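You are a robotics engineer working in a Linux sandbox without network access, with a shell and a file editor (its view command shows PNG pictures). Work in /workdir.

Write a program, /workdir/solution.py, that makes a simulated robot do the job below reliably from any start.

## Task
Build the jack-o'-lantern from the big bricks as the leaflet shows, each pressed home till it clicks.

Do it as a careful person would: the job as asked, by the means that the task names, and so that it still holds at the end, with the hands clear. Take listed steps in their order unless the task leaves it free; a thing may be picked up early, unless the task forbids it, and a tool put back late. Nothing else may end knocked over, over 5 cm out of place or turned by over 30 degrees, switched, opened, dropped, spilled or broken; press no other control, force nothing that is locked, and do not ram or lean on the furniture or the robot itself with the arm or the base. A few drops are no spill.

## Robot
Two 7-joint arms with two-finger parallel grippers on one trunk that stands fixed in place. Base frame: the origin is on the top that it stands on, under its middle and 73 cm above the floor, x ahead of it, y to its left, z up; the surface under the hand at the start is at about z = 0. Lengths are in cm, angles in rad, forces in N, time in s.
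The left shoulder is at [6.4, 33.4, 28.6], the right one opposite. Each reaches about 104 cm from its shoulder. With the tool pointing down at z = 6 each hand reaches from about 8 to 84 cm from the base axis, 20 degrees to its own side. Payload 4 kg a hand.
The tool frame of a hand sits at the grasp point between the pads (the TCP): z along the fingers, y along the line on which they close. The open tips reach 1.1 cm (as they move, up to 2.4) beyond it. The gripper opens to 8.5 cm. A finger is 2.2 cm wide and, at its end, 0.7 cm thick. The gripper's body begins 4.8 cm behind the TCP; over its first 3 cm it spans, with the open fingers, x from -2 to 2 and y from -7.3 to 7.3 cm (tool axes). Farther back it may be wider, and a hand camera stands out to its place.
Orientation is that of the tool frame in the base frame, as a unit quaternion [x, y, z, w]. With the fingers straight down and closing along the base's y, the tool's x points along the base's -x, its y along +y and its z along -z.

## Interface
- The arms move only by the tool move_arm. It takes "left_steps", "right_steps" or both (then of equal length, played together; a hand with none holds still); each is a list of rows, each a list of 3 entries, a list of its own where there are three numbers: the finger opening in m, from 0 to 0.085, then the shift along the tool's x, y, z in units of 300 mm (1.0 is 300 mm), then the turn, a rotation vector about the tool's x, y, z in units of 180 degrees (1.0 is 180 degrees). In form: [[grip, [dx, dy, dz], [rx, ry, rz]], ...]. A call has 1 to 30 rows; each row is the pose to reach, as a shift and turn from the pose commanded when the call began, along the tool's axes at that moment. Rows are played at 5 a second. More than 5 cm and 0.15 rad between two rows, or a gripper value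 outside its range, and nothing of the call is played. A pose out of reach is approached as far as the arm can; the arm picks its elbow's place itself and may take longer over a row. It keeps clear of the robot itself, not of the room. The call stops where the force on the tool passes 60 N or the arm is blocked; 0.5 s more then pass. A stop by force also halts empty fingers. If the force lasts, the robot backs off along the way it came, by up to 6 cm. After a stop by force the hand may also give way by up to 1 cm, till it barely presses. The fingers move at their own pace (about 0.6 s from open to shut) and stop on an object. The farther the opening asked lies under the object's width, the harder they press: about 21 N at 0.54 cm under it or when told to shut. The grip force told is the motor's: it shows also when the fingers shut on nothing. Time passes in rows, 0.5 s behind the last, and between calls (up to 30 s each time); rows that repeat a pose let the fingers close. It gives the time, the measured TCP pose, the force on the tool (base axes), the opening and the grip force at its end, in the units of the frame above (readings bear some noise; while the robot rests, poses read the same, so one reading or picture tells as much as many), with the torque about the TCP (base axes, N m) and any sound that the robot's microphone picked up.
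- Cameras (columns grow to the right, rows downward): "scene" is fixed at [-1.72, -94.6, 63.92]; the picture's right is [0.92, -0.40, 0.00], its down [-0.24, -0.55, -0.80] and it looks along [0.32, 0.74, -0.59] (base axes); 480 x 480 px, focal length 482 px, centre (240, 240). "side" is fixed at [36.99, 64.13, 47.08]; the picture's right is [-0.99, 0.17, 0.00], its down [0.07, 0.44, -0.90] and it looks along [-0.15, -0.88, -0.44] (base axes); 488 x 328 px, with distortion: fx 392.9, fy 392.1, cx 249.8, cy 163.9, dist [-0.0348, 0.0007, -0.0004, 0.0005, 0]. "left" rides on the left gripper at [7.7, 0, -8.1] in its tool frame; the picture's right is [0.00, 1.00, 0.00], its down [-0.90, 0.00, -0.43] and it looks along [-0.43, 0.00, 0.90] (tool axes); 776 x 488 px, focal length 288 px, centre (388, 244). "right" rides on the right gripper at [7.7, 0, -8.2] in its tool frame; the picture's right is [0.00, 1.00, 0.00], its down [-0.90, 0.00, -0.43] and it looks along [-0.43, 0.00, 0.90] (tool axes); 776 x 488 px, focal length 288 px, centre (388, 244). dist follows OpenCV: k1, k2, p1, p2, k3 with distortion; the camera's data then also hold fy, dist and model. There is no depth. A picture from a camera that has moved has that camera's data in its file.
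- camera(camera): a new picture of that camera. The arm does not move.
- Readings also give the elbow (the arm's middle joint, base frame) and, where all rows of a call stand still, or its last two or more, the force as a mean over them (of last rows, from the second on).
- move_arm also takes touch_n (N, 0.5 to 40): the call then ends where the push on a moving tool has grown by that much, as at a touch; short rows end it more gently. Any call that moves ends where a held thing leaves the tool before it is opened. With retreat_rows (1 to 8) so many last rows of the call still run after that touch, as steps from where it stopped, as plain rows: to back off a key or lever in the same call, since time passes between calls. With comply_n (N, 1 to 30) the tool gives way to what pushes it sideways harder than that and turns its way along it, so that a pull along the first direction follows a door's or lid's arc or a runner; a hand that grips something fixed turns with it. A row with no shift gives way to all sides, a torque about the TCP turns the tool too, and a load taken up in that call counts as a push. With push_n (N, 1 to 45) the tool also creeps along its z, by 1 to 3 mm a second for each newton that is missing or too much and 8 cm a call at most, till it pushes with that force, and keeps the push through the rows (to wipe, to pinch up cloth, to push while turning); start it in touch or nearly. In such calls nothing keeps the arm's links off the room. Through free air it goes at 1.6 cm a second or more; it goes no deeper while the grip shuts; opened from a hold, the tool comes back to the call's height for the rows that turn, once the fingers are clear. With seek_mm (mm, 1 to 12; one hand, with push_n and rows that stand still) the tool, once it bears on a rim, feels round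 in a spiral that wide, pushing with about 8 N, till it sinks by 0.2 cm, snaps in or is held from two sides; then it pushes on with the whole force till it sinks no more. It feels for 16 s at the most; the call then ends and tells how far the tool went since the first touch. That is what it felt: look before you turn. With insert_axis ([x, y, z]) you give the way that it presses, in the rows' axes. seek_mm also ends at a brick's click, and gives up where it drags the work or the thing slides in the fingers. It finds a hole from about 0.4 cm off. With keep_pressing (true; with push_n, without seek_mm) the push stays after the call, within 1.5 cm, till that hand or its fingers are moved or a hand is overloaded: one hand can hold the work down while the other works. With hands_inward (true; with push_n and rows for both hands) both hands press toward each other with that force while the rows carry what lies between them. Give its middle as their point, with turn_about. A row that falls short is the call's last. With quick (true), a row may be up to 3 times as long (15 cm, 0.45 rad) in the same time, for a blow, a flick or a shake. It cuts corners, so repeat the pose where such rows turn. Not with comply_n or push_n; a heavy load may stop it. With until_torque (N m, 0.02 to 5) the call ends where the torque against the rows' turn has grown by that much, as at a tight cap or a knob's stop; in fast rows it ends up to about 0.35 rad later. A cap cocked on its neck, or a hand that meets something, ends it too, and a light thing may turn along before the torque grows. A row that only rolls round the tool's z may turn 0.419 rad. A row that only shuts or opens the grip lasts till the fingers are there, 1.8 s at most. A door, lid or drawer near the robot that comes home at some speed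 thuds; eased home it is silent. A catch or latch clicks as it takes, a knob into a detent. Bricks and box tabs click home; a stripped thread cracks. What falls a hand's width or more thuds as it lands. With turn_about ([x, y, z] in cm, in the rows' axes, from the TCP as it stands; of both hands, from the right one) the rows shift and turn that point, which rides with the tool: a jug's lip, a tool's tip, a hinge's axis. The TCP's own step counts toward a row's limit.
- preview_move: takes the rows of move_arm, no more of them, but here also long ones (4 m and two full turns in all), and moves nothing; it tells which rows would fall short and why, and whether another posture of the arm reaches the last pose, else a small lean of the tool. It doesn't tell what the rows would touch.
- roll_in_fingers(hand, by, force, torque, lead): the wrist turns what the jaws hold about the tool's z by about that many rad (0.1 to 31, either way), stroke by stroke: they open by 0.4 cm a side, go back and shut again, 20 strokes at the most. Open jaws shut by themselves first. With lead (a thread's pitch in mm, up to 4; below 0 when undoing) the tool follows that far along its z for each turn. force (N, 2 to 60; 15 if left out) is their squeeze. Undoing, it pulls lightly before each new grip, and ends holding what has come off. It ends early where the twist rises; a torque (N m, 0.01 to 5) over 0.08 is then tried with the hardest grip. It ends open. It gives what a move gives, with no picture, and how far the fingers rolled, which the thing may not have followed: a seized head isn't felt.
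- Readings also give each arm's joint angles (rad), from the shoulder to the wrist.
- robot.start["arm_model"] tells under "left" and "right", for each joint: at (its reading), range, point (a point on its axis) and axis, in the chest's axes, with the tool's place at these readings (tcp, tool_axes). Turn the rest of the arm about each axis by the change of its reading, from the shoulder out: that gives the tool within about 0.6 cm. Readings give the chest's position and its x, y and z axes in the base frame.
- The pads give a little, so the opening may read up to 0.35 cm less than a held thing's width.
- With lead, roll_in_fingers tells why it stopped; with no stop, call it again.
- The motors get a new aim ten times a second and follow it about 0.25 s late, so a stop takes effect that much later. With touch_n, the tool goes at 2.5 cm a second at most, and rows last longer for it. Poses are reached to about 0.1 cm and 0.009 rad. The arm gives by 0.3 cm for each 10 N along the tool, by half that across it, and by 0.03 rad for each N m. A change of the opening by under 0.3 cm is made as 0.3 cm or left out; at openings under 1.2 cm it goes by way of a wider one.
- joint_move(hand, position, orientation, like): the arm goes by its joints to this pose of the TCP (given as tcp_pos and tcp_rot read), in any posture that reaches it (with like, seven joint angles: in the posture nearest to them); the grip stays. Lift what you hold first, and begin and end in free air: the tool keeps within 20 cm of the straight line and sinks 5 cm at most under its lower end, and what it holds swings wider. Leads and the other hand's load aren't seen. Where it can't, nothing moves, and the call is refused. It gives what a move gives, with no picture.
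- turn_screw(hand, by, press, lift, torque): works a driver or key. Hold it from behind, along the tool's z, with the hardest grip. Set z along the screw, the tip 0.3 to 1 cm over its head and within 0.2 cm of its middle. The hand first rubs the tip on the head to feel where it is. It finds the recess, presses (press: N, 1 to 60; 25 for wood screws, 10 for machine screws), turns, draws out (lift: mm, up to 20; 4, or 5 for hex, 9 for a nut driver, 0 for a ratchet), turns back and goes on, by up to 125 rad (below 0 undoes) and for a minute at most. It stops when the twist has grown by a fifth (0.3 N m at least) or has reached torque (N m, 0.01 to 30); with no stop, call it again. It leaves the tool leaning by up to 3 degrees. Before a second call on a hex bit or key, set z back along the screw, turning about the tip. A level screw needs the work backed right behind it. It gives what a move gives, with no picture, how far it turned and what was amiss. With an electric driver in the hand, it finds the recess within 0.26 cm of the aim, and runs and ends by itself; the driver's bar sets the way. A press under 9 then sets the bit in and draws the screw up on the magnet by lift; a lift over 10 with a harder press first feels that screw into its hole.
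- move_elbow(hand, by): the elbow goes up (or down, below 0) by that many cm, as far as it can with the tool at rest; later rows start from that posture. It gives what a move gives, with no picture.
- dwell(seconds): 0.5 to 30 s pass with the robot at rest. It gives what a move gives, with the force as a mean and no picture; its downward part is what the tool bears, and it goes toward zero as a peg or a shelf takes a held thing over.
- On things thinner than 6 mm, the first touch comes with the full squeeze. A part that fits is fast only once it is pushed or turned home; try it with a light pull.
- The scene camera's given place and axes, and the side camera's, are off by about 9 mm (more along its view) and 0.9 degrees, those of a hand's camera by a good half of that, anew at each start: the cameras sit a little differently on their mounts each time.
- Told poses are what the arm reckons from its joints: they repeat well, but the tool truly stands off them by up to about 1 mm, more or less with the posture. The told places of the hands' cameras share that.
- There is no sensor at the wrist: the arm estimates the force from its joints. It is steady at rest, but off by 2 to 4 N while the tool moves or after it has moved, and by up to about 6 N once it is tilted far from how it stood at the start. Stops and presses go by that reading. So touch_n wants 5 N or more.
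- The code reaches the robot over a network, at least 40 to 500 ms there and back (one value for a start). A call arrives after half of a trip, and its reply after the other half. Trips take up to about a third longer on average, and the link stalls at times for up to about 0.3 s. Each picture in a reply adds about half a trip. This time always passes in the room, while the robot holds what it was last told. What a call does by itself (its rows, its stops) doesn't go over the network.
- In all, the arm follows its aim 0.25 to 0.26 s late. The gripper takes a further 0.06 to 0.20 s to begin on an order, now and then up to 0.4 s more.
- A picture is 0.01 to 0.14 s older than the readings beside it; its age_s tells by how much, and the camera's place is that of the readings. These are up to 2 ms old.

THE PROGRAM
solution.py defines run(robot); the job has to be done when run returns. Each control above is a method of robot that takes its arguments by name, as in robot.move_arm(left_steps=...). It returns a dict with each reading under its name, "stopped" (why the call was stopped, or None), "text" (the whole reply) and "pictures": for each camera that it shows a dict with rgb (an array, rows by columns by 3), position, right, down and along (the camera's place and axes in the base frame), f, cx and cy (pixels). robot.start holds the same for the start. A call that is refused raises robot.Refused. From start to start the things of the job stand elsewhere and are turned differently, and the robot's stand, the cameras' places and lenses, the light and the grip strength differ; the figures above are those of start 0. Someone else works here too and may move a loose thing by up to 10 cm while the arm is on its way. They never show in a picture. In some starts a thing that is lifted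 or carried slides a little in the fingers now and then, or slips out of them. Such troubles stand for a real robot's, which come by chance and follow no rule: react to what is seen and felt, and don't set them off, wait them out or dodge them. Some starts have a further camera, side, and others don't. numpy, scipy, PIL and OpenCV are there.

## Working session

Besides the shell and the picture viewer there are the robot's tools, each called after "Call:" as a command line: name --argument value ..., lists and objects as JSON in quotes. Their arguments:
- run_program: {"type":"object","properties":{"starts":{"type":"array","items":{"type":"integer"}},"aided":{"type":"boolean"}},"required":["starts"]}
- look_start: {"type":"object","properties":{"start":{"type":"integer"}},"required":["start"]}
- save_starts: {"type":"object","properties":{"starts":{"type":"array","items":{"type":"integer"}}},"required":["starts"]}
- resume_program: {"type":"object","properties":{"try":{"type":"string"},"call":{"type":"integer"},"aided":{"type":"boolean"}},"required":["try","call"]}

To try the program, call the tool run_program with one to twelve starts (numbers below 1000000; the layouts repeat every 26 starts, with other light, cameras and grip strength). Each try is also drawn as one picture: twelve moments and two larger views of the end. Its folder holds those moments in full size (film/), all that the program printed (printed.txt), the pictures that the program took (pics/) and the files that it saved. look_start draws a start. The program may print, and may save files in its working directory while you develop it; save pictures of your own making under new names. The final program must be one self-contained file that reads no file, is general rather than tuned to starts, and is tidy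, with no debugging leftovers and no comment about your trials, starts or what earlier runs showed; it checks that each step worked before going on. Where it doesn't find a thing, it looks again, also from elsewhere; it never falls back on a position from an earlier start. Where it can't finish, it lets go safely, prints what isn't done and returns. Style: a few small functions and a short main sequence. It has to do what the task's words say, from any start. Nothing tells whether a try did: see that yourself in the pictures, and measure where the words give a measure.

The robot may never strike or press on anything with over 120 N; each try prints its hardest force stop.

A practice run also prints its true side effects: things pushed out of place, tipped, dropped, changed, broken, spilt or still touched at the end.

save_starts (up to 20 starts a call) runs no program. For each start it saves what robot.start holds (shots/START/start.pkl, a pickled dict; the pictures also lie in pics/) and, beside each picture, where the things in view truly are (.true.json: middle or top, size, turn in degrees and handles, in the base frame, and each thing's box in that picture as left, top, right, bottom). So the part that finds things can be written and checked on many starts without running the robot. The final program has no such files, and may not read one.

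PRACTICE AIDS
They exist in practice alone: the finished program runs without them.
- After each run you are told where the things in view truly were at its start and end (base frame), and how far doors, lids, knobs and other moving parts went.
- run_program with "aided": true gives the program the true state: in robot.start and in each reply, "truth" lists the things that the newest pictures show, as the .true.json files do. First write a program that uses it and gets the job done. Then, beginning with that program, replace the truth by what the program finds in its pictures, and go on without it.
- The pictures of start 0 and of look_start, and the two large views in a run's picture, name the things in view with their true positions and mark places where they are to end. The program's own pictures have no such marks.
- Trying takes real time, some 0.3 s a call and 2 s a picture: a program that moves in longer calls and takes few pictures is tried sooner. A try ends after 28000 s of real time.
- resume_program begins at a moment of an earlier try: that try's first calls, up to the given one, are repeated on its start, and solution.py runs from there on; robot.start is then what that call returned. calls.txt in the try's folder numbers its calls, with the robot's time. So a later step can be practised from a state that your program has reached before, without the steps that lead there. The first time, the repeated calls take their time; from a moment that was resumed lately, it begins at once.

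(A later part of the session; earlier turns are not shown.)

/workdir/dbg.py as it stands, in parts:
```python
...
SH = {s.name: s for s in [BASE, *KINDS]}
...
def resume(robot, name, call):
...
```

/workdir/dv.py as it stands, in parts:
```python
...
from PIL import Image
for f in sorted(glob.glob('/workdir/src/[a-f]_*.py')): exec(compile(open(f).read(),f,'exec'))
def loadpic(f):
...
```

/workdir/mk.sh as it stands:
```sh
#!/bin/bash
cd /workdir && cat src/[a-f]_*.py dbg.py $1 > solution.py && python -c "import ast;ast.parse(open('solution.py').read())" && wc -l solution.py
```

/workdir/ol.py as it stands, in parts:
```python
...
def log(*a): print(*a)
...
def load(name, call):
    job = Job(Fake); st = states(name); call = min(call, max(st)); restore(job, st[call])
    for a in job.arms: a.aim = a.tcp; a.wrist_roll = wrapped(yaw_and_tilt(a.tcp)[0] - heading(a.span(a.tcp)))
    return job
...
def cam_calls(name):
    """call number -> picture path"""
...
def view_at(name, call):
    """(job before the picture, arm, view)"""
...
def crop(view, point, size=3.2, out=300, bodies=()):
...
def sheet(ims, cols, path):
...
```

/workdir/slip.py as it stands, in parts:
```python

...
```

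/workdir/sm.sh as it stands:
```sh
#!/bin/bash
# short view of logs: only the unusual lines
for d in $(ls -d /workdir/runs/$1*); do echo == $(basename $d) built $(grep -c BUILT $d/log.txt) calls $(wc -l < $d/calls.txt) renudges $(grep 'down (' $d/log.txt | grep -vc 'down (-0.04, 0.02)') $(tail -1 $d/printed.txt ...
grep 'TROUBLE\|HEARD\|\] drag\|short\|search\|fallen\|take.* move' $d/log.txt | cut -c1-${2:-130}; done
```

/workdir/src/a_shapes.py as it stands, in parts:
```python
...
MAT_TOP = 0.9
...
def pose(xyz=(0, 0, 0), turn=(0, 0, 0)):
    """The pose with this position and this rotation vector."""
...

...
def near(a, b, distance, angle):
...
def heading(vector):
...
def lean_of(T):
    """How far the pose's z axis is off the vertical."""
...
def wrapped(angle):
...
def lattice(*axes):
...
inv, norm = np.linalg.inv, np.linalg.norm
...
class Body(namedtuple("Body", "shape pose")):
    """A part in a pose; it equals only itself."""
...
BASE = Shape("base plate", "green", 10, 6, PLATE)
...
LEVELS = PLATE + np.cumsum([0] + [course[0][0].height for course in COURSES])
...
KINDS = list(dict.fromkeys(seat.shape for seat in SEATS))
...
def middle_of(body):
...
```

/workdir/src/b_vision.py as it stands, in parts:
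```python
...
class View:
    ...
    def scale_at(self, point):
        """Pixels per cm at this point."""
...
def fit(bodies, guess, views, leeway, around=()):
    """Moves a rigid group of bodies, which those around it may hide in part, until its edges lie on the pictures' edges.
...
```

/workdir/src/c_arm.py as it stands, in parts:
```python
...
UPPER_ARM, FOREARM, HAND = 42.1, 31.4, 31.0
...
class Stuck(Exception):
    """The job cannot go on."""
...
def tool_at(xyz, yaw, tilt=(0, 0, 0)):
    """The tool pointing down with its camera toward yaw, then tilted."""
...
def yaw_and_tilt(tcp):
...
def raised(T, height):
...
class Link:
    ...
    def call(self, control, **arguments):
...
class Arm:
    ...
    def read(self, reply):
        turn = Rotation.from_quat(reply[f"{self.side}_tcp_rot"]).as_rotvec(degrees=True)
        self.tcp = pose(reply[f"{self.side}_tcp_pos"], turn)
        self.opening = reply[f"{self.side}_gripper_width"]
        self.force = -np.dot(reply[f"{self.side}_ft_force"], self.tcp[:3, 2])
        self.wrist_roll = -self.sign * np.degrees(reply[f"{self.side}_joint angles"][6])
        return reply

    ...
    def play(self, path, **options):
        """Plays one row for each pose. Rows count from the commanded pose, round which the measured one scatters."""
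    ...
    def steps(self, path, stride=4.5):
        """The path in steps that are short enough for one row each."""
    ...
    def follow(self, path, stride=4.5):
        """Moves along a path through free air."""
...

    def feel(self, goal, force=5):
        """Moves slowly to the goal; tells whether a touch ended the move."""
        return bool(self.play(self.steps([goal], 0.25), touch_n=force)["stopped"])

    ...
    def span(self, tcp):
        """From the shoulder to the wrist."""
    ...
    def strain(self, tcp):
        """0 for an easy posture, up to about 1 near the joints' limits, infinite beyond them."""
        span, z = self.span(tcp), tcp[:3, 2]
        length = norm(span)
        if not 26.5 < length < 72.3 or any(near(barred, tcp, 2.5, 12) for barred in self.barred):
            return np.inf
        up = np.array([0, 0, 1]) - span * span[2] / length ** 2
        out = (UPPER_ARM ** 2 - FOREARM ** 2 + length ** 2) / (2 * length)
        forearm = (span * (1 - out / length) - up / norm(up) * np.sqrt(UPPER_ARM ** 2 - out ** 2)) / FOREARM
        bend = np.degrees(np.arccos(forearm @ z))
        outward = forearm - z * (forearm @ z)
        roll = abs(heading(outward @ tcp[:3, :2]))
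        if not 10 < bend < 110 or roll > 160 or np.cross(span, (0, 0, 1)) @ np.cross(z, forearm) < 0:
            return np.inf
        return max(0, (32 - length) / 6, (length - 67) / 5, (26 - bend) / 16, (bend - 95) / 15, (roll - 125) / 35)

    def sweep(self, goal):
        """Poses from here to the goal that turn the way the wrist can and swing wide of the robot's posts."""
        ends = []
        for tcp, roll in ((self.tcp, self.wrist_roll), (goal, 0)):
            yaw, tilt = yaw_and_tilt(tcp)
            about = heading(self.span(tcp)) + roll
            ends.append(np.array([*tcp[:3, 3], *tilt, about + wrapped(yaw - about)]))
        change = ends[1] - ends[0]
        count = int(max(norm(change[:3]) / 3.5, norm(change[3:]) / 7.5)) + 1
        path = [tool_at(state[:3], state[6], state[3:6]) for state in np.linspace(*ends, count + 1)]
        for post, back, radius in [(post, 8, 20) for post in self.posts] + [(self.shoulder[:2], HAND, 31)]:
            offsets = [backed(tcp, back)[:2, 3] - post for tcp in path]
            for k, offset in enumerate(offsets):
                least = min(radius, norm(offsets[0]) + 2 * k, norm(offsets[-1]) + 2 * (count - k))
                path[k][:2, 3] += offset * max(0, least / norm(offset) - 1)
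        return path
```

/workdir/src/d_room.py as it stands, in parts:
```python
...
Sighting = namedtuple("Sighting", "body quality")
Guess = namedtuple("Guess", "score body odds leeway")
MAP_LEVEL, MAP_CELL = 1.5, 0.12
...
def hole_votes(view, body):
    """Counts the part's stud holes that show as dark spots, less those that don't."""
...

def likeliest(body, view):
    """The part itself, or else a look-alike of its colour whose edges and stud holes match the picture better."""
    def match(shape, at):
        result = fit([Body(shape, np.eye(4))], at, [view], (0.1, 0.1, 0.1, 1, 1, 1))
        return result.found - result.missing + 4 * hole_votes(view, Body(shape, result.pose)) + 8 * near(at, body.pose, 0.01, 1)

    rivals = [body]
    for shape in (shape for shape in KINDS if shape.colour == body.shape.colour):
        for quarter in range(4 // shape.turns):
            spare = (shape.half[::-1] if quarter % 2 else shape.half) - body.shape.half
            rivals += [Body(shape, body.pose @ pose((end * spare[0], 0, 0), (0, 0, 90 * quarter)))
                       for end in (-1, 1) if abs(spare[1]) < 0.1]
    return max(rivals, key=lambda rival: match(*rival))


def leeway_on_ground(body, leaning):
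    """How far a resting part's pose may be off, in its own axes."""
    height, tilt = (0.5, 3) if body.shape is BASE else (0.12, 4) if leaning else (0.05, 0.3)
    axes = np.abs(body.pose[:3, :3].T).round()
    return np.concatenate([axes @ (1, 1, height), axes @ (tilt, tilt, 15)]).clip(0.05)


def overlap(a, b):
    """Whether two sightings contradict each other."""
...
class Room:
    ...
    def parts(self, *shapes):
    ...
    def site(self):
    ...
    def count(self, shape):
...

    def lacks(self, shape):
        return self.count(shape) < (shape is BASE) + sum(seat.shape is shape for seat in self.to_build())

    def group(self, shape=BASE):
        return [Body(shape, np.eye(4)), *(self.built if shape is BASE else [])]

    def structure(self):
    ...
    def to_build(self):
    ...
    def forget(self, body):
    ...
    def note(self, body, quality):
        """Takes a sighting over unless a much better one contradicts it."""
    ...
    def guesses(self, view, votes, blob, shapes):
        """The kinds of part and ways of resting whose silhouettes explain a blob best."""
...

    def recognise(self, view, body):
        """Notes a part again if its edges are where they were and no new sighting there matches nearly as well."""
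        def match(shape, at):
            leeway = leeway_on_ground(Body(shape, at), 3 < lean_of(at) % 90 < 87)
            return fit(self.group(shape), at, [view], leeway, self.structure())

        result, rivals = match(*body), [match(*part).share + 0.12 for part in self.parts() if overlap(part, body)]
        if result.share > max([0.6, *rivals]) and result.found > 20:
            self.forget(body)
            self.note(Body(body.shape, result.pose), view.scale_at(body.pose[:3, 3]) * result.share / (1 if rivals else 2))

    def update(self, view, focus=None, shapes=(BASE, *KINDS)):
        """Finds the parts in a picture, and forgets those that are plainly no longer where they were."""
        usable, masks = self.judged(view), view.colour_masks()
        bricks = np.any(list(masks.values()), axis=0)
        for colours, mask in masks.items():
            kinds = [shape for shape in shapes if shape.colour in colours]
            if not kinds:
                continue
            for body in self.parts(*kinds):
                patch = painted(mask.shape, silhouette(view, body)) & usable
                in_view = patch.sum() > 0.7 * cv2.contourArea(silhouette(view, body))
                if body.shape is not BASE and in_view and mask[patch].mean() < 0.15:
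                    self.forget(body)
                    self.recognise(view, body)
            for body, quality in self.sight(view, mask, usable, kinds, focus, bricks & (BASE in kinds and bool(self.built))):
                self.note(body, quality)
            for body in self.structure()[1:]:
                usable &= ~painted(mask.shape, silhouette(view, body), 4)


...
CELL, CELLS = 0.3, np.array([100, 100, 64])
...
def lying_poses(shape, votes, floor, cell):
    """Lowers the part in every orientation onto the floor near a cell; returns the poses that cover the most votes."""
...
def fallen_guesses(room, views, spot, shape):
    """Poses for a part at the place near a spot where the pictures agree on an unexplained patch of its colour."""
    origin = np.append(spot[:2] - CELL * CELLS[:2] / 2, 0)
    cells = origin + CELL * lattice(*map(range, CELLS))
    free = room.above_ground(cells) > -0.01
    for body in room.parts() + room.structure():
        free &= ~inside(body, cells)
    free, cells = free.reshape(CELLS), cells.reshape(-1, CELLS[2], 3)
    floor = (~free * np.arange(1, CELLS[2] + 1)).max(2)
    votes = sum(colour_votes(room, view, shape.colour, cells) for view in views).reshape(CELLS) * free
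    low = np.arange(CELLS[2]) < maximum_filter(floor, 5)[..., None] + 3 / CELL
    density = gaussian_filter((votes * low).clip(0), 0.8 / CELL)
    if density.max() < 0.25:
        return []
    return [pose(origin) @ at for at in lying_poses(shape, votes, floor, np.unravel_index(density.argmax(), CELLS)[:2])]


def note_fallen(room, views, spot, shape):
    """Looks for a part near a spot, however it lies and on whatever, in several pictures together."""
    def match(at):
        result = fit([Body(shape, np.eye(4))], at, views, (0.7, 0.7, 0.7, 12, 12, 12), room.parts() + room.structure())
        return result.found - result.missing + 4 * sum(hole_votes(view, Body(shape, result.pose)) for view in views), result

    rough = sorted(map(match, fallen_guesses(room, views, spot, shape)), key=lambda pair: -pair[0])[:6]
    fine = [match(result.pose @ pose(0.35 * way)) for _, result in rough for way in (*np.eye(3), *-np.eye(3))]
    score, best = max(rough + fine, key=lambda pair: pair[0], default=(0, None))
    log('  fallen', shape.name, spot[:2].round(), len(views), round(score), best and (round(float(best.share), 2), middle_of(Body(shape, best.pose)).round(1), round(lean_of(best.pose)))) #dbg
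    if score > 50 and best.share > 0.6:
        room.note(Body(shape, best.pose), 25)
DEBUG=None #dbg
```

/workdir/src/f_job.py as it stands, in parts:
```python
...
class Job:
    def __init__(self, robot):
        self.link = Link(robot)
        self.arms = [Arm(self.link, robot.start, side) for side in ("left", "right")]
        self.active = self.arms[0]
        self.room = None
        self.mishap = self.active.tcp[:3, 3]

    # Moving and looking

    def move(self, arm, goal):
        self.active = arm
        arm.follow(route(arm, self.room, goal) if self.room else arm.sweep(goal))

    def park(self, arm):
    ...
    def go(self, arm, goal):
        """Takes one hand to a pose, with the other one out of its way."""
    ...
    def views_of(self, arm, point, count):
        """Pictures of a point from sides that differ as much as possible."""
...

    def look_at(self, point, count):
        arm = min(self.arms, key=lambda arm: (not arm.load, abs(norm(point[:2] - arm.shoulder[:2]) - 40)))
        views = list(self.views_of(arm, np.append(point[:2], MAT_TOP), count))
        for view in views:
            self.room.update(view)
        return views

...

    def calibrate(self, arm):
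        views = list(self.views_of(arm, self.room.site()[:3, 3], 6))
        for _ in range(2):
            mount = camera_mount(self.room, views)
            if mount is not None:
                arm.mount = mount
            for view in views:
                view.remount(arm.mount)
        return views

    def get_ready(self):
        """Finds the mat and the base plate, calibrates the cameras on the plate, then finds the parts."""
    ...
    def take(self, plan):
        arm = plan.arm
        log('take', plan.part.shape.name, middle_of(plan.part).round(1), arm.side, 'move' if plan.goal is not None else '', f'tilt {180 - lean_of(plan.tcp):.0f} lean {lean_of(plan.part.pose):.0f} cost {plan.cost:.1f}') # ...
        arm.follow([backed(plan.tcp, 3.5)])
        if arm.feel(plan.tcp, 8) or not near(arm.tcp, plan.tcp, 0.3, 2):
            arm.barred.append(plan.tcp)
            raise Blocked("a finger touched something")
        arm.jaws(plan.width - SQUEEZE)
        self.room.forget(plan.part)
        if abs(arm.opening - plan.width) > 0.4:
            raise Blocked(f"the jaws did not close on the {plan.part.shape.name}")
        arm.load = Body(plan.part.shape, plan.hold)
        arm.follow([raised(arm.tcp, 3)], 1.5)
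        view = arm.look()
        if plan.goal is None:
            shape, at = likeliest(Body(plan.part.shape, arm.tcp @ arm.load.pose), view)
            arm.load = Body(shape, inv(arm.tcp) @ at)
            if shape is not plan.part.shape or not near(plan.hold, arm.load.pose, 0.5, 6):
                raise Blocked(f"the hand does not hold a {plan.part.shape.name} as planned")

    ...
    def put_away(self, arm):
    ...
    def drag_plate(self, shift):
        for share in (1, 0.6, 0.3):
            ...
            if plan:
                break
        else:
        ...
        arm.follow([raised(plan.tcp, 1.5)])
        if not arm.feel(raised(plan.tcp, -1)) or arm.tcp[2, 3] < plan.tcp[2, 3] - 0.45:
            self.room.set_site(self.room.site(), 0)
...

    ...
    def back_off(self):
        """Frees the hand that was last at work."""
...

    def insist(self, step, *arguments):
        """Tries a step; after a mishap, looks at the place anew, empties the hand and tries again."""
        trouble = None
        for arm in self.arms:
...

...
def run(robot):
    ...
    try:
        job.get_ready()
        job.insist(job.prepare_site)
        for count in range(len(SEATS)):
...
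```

```bash
cd /workdir && cat > ed.py <<'EOF'
def sub(p, old, new):
    s=open(p).read(); assert s.count(old)==1,(p,old,s.count(old)); open(p,'w').write(s.replace(old,new))
def between(p,a,b,new):
    s=open(p).read(); i=s.index(a); j=s.index(b,i); open(p,'w').write(s[:i]+new+s[j:])
A,B,C,D,E,F=('/workdir/src/'+n for n in 'a_shapes.py b_vision.py c_arm.py d_room.py e_plan.py f_job.py'.split())
EOF
python - <<'EOF'
from ed import *
sub(C,'''        self.wrist_roll = -self.sign * np.degrees(reply[f"{self.side}_joint angles"][6])
''','''        self.angles = np.array(reply[f"{self.side}_joint angles"])
''')
sub(C,"for tcp, roll in ((self.tcp, self.wrist_roll), (goal, 0)):","for tcp, roll in ((self.tcp, -self.sign * np.degrees(self.angles[6])), (goal, 0)):")
sub(C,'''    def feel(self''','''    def unwind(self):
        """Where the arm has wound itself up to the end of a joint, lifts the hand and goes back to the usual posture."""
        if abs(self.angles[[0, 2, 4]]).max() > 2.85:
            self.play(self.steps([raised(self.tcp, 30 - self.tcp[2, 3])]))
            way = heading(self.span(self.tcp))
            goal = tool_at((*self.shoulder[:2], 30), way) @ pose((38, 0, 0))
            log('UNWIND', self.angles, self.tcp[:3, 3].round(), goal[:3, 3].round()) #dbg
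            self.read(self.link.call("joint_move", hand=self.side, position=list(goal[:3, 3]),
                                     orientation=list(Rotation.from_matrix(goal[:3, :3]).as_quat()),
                                     like=[-self.sign * np.radians(way), 0.3, 0, 1.6, 0, 1.2, 0]))
            self.aim = self.tcp
            log('  unwound', self.angles, self.tcp[:3, 3].round()) #dbg

    def feel(self''')
sub(C,'''        forearm = (span * (1 - out / length) - up / norm(up) * np.sqrt(UPPER_ARM ** 2 - out ** 2)) / FOREARM
''','''        elbow = span * out / length + up / norm(up) * np.sqrt(UPPER_ARM ** 2 - out ** 2)
        forearm = (span - elbow) / FOREARM
        upright = min(0.7, (5 - elbow[:2] @ span[:2] / norm(span[:2])) / 7)
''')
sub(C,"return max(0, (32 - length) / 6,","return max(0, upright, (32 - length) / 6,")
sub(F,'''        self.active = arm
        arm.follow(route''','''        self.active = arm
        arm.unwind()
        arm.follow(route''')
s=open('ol.py').read().replace("a.wrist_roll = wrapped(yaw_and_tilt(a.tcp)[0] - heading(a.span(a.tcp)))","a.angles = np.array([0]*6+[-a.sign*np.radians(wrapped(yaw_and_tilt(a.tcp)[0] - heading(a.span(a.tcp))))])"); open('ol.py','w').write(s)
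EOF
cat > tmp/e.py <<'EOF'

def run(robot):
    job = resume(robot, '037_start1033', 50)
    arm = job.active = job.arms[0]
    log(arm.angles)
    job.back_off()
    log(arm.angles)
    job.go(arm, tool_at((26, -2, 20), -120, (27, 7, 0)))
    log(arm.angles)
EOF
./mk.sh tmp/e.py
```

```text
1680 solution.py
```

Call:
resume_program --try "037_start1033" --call 50

```text
start 1033: the program ran to its end; ended at 118 s after 5 calls; force stops 0; side effects: none; picture: runs/038_start1033/film.png
truly, at the start (base frame, cm): green base plate middle [21.5, 4.5, 1.4], turned -79.0 degrees; orange two-by-three brick middle [36.6, -27.6, 2.1], turned -175.0 degrees; orange two-by-three brick middle [34.5, 10.4, 2.1], turned -53.0 degrees; orange two-by-two brick middle [27.4, -29.7, 2.1], turned 4.0 degrees; black two-by-four brick middle [45.9, 25.8, 2.1], turned -39.0 degrees; orange two-by-two brick middle [45.5, 3.2, 2.1], turned 58.0 degrees; orange two-by-three brick middle [16.7, 46.0, 1.8], turned 25.0 degrees; yellow two-by-two brick middle [45.2, 15.4, 2.1], turned -34.0 degrees; orange two-by-three brick middle [26.3, -23.0, 2.1], turned 129.0 degrees; orange one-by-two brick middle [36.7, 17.1, 2.1], turned -91.0 degrees; black two-by-two brick middle [18.8, 36.6, 2.1], turned -26.0 degrees; orange two-by-two brick middle [16.9, -29.0, 1.8], turned 106.0 degrees; black two-by-two brick middle [35.5, -0.1, 2.1], turned 104.0 degrees; orange one-by-two brick middle [30.3, 37.1, 2.1], turned -115.0 degrees; orange two-by-two sloped brick middle [44.0, 32.3, 2.1], turned -158.0 degrees; orange two-by-four brick middle [41.1, 37.7, 2.1], turned 173.0 degrees
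truly, at the end (base frame, cm): green base plate middle [21.5, 4.5, 1.4], turned -79.0 degrees; orange two-by-three brick middle [36.6, -27.6, 2.1], turned -175.0 degrees; orange two-by-three brick middle [34.5, 10.4, 2.1], turned -53.0 degrees; orange two-by-two brick middle [27.4, -29.7, 2.1], turned 4.0 degrees; black two-by-four brick middle [45.9, 25.8, 2.1], turned -39.0 degrees; orange two-by-two brick middle [45.5, 3.2, 2.1], turned 58.0 degrees; orange two-by-three brick middle [16.7, 46.0, 1.8], turned 25.0 degrees; yellow two-by-two brick middle [45.2, 15.4, 2.1], turned -34.0 degrees; orange two-by-three brick middle [26.3, -23.0, 2.1], turned 129.0 degrees; orange one-by-two brick middle [36.7, 17.1, 2.1], turned -91.0 degrees; black two-by-two brick middle [18.8, 36.6, 2.1], turned -26.0 degrees; orange two-by-two brick middle [16.9, -29.0, 1.8], turned 106.0 degrees; black two-by-two brick middle [35.5, -0.1, 2.1], turned 104.0 degrees; orange one-by-two brick middle [30.3, 37.1, 2.1], turned -115.0 degrees; orange two-by-two sloped brick middle [44.0, 32.3, 2.1], turned -158.0 degrees; orange two-by-four brick middle [41.1, 37.7, 2.1], turned 173.0 degrees
```

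```bash
cd /workdir && cat runs/038*/log.txt runs/038*/calls.txt | tail -20
```

```text
36 66.2 s camera
37 68.6 s move_arm
38 68.8 s camera
39 72.0 s move_arm
40 72.1 s camera
41 80.9 s move_arm
42 85.0 s move_arm
43 91.0 s move_arm
44 94.5 s move_arm
45 96.7 s move_arm
46 96.8 s camera
47 101.4 s move_arm
48 101.6 s camera
49 104.0 s move_arm
50 104.8 s move_arm
51 105.7 s move_arm
52 107.1 s move_arm
53 108.1 s move_arm
54 114.7 s joint_move
55 118.0 s move_arm
```

```bash
cd /workdir && cat runs/038*/log.txt; python -c "
from PIL import Image
im=Image.open('/workdir/runs/038_start1033/film.png'); print(im.size); im.thumbnail((1100,1100)); im.save('/workdir/tmp/a.png')"
```

```text
[50] [ 3.058 -0.857  1.655  1.861  0.639  1.384  0.241]
[52] [ 3.04  -0.803  1.599  1.749  0.572  1.511  0.284]
[53] UNWIND [ 3.026 -0.738  1.538  1.625  0.503  1.648  0.318] [28.  6. 30.] [33.  6. 30.]
[54]   unwound [ 0.784  0.201 -0.002  1.655 -0.002  1.29   0.01 ] [33.  6. 30.]
[55] [ 0.955  0.703 -0.302  1.347  0.236  1.611  0.812]
(1280, 1000)
```

```bash
cd /workdir; sed -n '/^\[498\]/,/^\[526\]/p' runs/037_start1016/log.txt | cut -c1-120; sed -n '/^\[665\]/,/^\[700\]/p' runs/037_start1014/log.txt | cut -c1-120; ./mk.sh; cat > t42.py <<'EOF'
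from ol import *
ims=[]
for run,a,b in (('037_start1016',500,519),('037_start1014',670,690)):
    cc=[c for c in cam_calls(run) if a<=c<=b]
    for c in cc[-5:]:
        job,arm,view=view_at(run,c)
        im=crop(view,(job.room.site()@pose((0,0,LEVELS[-2] if '14' in run else 5)))[:3,3],9,320,job.room.structure()); cv2.putText(im,f'{c}',(3,14),0,0.45,(255,255,255),1); ims.append(im)
    while len(ims)%5: ims.append(ims[0]*0)
sheet(ims,5,'a.png')
EOF
python t42.py
```

```text
[498] take black 2x2 [25.7  1.5  8.7] right move tilt 1 lean 1 cost 1.0
[503]   hold [-0.08 -0.01 -0.01  0.13 -0.06  0.16] 0.72 64 3.16
[505]   hold [-0.    0.1  -0.19  1.14  0.04  0.12] 0.75 67 3.16
[506]   set down [22.1  15.33  0.86] 0
[510] take black 2x2 [22.2 15.4  1.9] right  tilt 0 lean 0 cost 0.1
[515]   hold [ 0.01  0.04 -0.07 -0.07 -0.37  0.16] 0.8 70 3.16
[517]   hold [-0.04  0.05  0.06 -0.04  0.05  0.19] 0.81 70 3.16
[517]   site [ 0.01 -0.19  0.03 -0.07  0.3  -0.1 ] 0.36 229
[517] TROUBLE the structure is not where it was [25.6  1.5 13.9]
[520] HEARD heard: thud
[520] TROUBLE INJECTED slip of black 2x2 at site-rel [-0.7  5.5 18.7] [31.7 -1.6 19.6]
[526] search black 2x2 [32. -2. 20.]
[665] HEARD heard: thud
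[665] TROUBLE INJECTED slip of brown tile at site-rel [-0.4  4.1 17.5] [ 35.  -22.8  18.4]
[673] take brown tile [ 45.5 -23.    1.2] right  tilt 0 lean 0 cost 0.1
[678]   hold [ 0.06  0.02 -0.04  0.01  0.68 -0.03] 0.82 45 3.17
[680]   hold [-0.02  0.01 -0.01  0.    0.2   0.08] 0.82 45 3.17
[680]   site [-0.05 -0.02  0.01 -0.04  0.18  0.02] 0.87 632
[682] TROUBLE something is in the way over the seat [ 30.8 -23.2  19. ]
[686]   hold [-0.08 -0.04 -0.04  0.   -0.23  0.02] 0.93 51 3.17
[688]   hold [ 0.03  0.01  0.06 -0.02  0.36  0.02] 0.85 47 3.17
[690]   hold [-0.03  0.03  0.01  0.03 -0.33 -0.07] 0.82 45 3.17
[691]   set down [ 38.12 -40.44   0.91] 0
[695] take brown tile [ 38.2 -40.5   1.2] right  tilt 0 lean 0 cost 0.6
[700]   hold [-0.09 -0.01 -0.06 -0.11 -0.09 -0.17] 0.78 43 3.17
1671 solution.py
```

View /workdir/tmp/a.png

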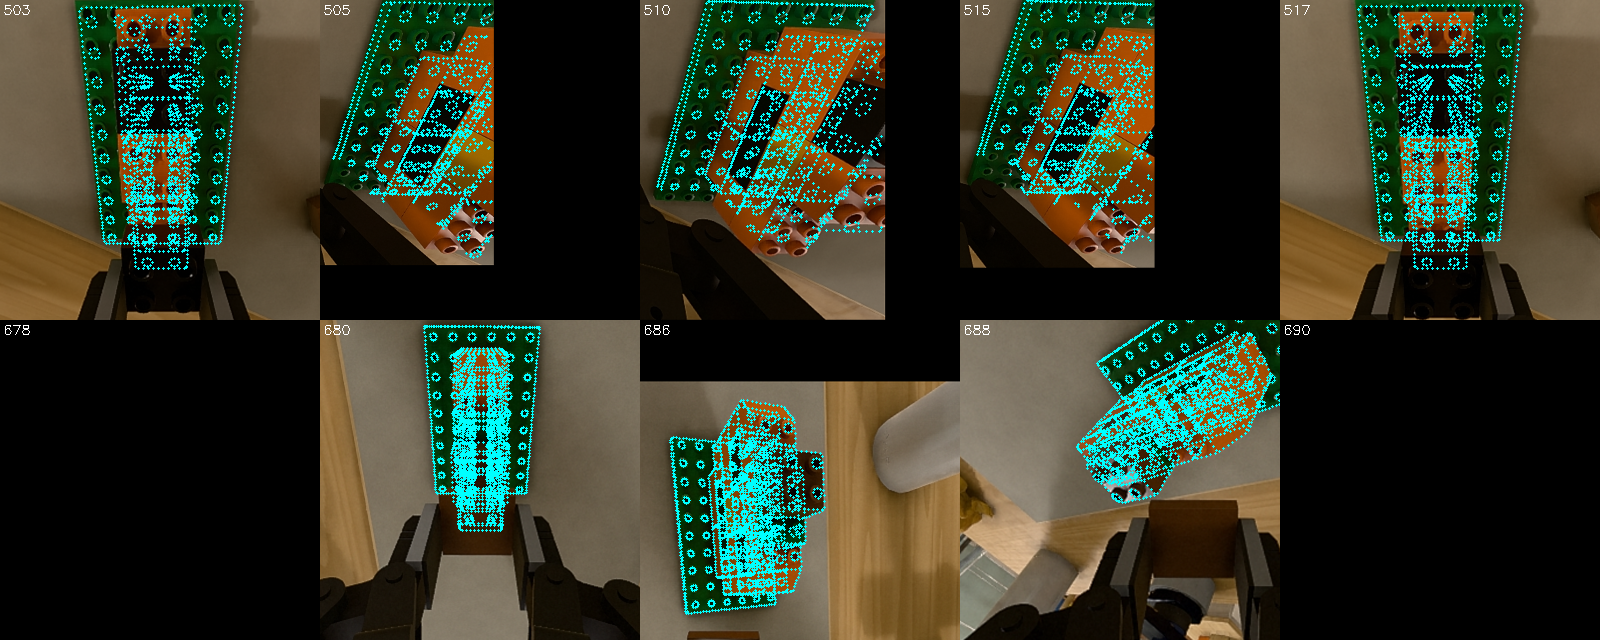

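```bash
cd /workdir && python - <<'EOF'
from ed import *
between(D,"def likeliest(","def leeway_on_ground",'''def look_alikes(body):
    """The part itself and the parts of its colour that could share three of its sides."""
    out = [body]
    for shape in (shape for shape in KINDS if shape.colour == body.shape.colour):
        for quarter in range(4 // shape.turns):
            spare = (shape.half[::-1] if quarter % 2 else shape.half) - body.shape.half
            out += [Body(shape, body.pose @ pose((shift, 0, 0), (0, 0, 90 * quarter)))
                    for shift in {-spare[0], spare[0]} if abs(spare[1]) < 0.1]
    return out


def match(body, views, leeway, around=()):
    """Fits a part to pictures and scores how well its edges and its stud holes match."""
    result = fit([Body(body.shape, np.eye(4))], body.pose, views, leeway, around)
    body = Body(body.shape, result.pose)
    return Match(result.found - result.missing + 4 * sum(hole_votes(view, body) for view in views), body, *result[2:])


def likeliest(body, view):
    """The part itself, or else a look-alike that matches the picture clearly better."""
    return max(look_alikes(body), key=lambda rival: match(rival, [view], (0.1, 0.1, 0.1, 1, 1, 1)).score
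               + 8 * near(rival.pose, body.pose, 0.01, 1))


''')
sub(D,'''Guess = namedtuple(''','''Match = namedtuple("Match", "score body missing share")
Guess = namedtuple(''')
between(D,"    def recognise(","    def update(",'''    def recognise(self, view, body):
        """Notes a part again if its edges are where they were and no new sighting there matches nearly as well."""
        old, *rivals = (match(part, [view], leeway_on_ground(part, 3 < lean_of(part.pose) % 90 < 87), self.structure())
                        for part in [body] + [part for part in self.parts() if overlap(part, body)])
        if old.share > 0.6 and old.score > max([0, *(rival.score for rival in rivals)]) + 10:
            self.forget(body)
            self.note(old.body, view.scale_at(body.pose[:3, 3]) * old.share / 2)

''')
sub(D,"return [pose(origin) @ at for at in lying_poses(shape, votes, floor, np.unravel_index(density.argmax(), CELLS)[:2])]",
"peak = np.unravel_index(density.argmax(), CELLS)\n    return [Body(shape, pose(origin) @ at) for at in lying_poses(shape, votes, floor, peak[:2])]")
between(D,"def note_fallen(","DEBUG=None #dbg",'''def settle(room, views, guesses):
    """Fits guesses about a part freely to several pictures together and notes the best one if it is good.

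    Tells whether the pictures showed enough to decide.
    """
    def ranked(bodies):
        matches = [match(body, views, (0.7, 0.7, 0.7, 12, 12, 12), room.parts() + room.structure()) for body in bodies]
        return sorted(matches, key=lambda result: -result.score)

    rough = [result.body for result in ranked(guesses)[:6]]
    for best in ranked(Body(shape, at @ pose(0.35 * way)) for shape, at in rough for way in (np.zeros(3), *np.eye(3), *-np.eye(3)))[:1]:
        log('  settle', guesses[0].shape.name, len(guesses), len(views), '->', best.body.shape.name, round(best.score), round(float(best.share), 2), best.missing, middle_of(best.body).round(1), round(lean_of(best.body.pose))) #dbg
        if best.score > 50 and best.share > 0.6:
            room.note(best.body, 25)
        return best.score > 50 or best.missing > 40
    return False


def review(room, views, spot):
    """Corrects or forgets the parts near a spot as several pictures together demand."""
    for part, quality in list(room.sightings):
        if part.shape is not BASE and norm(middle_of(part)[:2] - spot[:2]) < 12:
            room.forget(part)
            if not settle(room, views, look_alikes(part)):
                room.note(part, quality)
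''')
between(F,"    def look_at(","    def calibrate(",'''    def look_at(self, spot, count):
        arm = min(self.arms, key=lambda arm: (not arm.load, abs(norm(spot[:2] - arm.shoulder[:2]) - 40)))
        views = list(self.views_of(arm, np.append(spot[:2], MAT_TOP), count))
        for view in views:
            self.room.update(view)
        if len(views) > 2:
            review(self.room, views, spot)
        return views

    def search(self, shape, spots):
        """As long as a part of this kind is lacking, looks at these spots and then over the table, patch by patch."""
        room, ((near_edge, low), (far_edge, high)) = self.room, self.room.mat
        doubtful = [middle_of(part) for part in room.parts() if part.shape.colour == shape.colour and room.surplus(part.shape) > 0]
        patches = lattice(np.linspace(near_edge - 6, far_edge - 4, 3), np.linspace(low, high, 6))
        for spot in (*doubtful, *spots, *sorted(patches, key=lambda patch: norm(patch - spots[0][:2]))):
            if room.surplus(shape) >= 0:
                return
            log('search', shape.name, spot.round()) #dbg
            views = self.look_at(spot, 4)
            if room.surplus(shape) < 0 and shape is not BASE and len(views) > 2:
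                settle(room, views, fallen_guesses(room, views, spot, shape))
        if not room.count(shape):
            raise Stuck(f"no {shape.name} was found")

''')
between(D,"    def lacks(","    def group(",'''    def surplus(self, shape):
        """How many more parts of this kind have been seen than are needed."""
        return self.count(shape) - (shape is BASE) - sum(seat.shape is shape for seat in self.to_build())

''')
sub(F,'''                    self.mishap = self.active.tcp[:3, 3]
                    self.back_off()
                    self.look_at(self.mishap, 2)
                    self.search(BASE, [self.room.site()[:3, 3]])
                    for arm in self.arms:
                        if arm.load:
                            self.put_away(arm)
''','''                    self.recover()
''')
sub(F,'''    def insist(self, step, *arguments):
        """Tries a step; after a mishap, looks at the place anew, empties the hand and tries again."""
''','''    def recover(self):
        """After a mishap, looks at its place anew and empties the hand."""
        self.mishap = self.active.tcp[:3, 3]
        self.back_off()
        if self.room:
            self.look_at(self.mishap, 3)
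            self.search(BASE, [self.room.site()[:3, 3]])
        for arm in self.arms:
            if arm.load:
                self.put_away(arm)

    def insist(self, step, *arguments):
        """Tries a step again and again until it goes without a mishap."""
''')
sub(F,"        job.get_ready()\n","        job.insist(job.get_ready)\n")
sub(C,"def feel(self, goal, force=5):","def feel(self, goal, force=7):")
sub(F,"arm.feel(plan.tcp, 8)","arm.feel(plan.tcp)")
sub(F,"arm.feel(raised(plan.tcp, -1))","arm.feel(raised(plan.tcp, -1), 5)")
sub(C,"force=7","force=8")
EOF
sed -i "s/search\\\\|fallen/search\\\\|settle/" sm.sh; ./mk.sh; cat > t44.py <<'EOF'
from ol import *
for run,a,b,p,name in (('037_start1020',222,230,(34.1,15.1,2),'black 2x4'),('037_start1038',498,506,(28,-19,2),'orange slope'),('037_start1020',197,207,(39,25,2),'black 2x4')):
    cc=[c for c in cam_calls(run) if a<=c<=b]
    views=[view_at(run,c)[2] for c in cc]
    job=load(run,cc[0]-1); room=job.room
    for v in views: room.update(v)
    print(run,cc,[(x.shape.name,middle_of(x).round(1)) for x in room.parts() if norm(middle_of(x)-p)<12])
    t=time.time(); review(room,views,np.array(p)); print(time.time()-t)
    if room.surplus(SH[name])<0: settle(room,views,fallen_guesses(room,views,np.array(p),SH[name]))
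    print([(x.shape.name,middle_of(x).round(1)) for x in room.parts() if norm(middle_of(x)-p)<12])
EOF
python t44.py
```

```text
1701 solution.py
037_start1020 [224, 226, 228, 230] [('black 2x4', array([34.2, 15.1,  1.9])), ('black 2x2', array([36.9, 18.3,  1.9]))]
  settle black 2x4 4 4 -> black 2x4 544 0.9 63 [34.  15.   2.2] 13
  settle black 2x2 4 4 -> black 2x2 358 0.9 41 [36.9 18.3  1.9] 1
4.430630683898926
[('black 2x4', array([34. , 15. ,  2.2])), ('black 2x2', array([36.9, 18.3,  1.9]))]
037_start1038 [500, 502, 504, 506] [('orange slope', array([ 28.2, -19.6,   1.9]))]
  settle orange slope 12 4 -> orange slope 27 0.56 146 [ 28.1 -19.3   1.8] 2
3.2314295768737793
  settle orange slope 80 4 -> orange slope 200 0.77 81 [ 27.9 -19.4   1.6] 138
[('orange slope', array([ 27.9, -19.4,   1.6]))]
037_start1020 [199, 201, 203, 205, 207] [('black 2x2', array([36.9, 18.3,  1.9])), ('orange 2x1', array([34.9, 32.9,  1.9])), ('black 2x4', array([40.5, 26.8,  1.9]))]
  settle black 2x2 4 5 -> black 2x2 361 0.89 49 [36.9 18.3  1.8] 0
  settle orange 2x1 16 5 -> orange 2x1 247 0.94 14 [34.9 32.9  1.8] 1
  settle black 2x4 4 5 -> black 2x4 556 0.91 58 [40.5 26.8  1.8] 0
8.743795394897461
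[('black 2x2', array([36.9, 18.3,  1.8])), ('orange 2x1', array([34.9, 32.9,  1.8])), ('black 2x4', array([40.5, 26.8,  1.8]))]
```

```bash
cd /workdir && sed -i 's/best.score > 50 and best.share > 0.6:/best.score > 50 and best.share > 0.63:/' src/d_room.py && (echo "P, MAXSLIPS = 0.16, 7"; cat slip.py) > tmp/e.py; ./mk.sh tmp/e.py; rm -rf keep/src_039; cp -r src keep/src_039; df -h /workdir | tail -1; du -sh runs
```

```text
1720 solution.py
/dev/vda        252G  4.9G   77G   7% /
3.1G	runs
```

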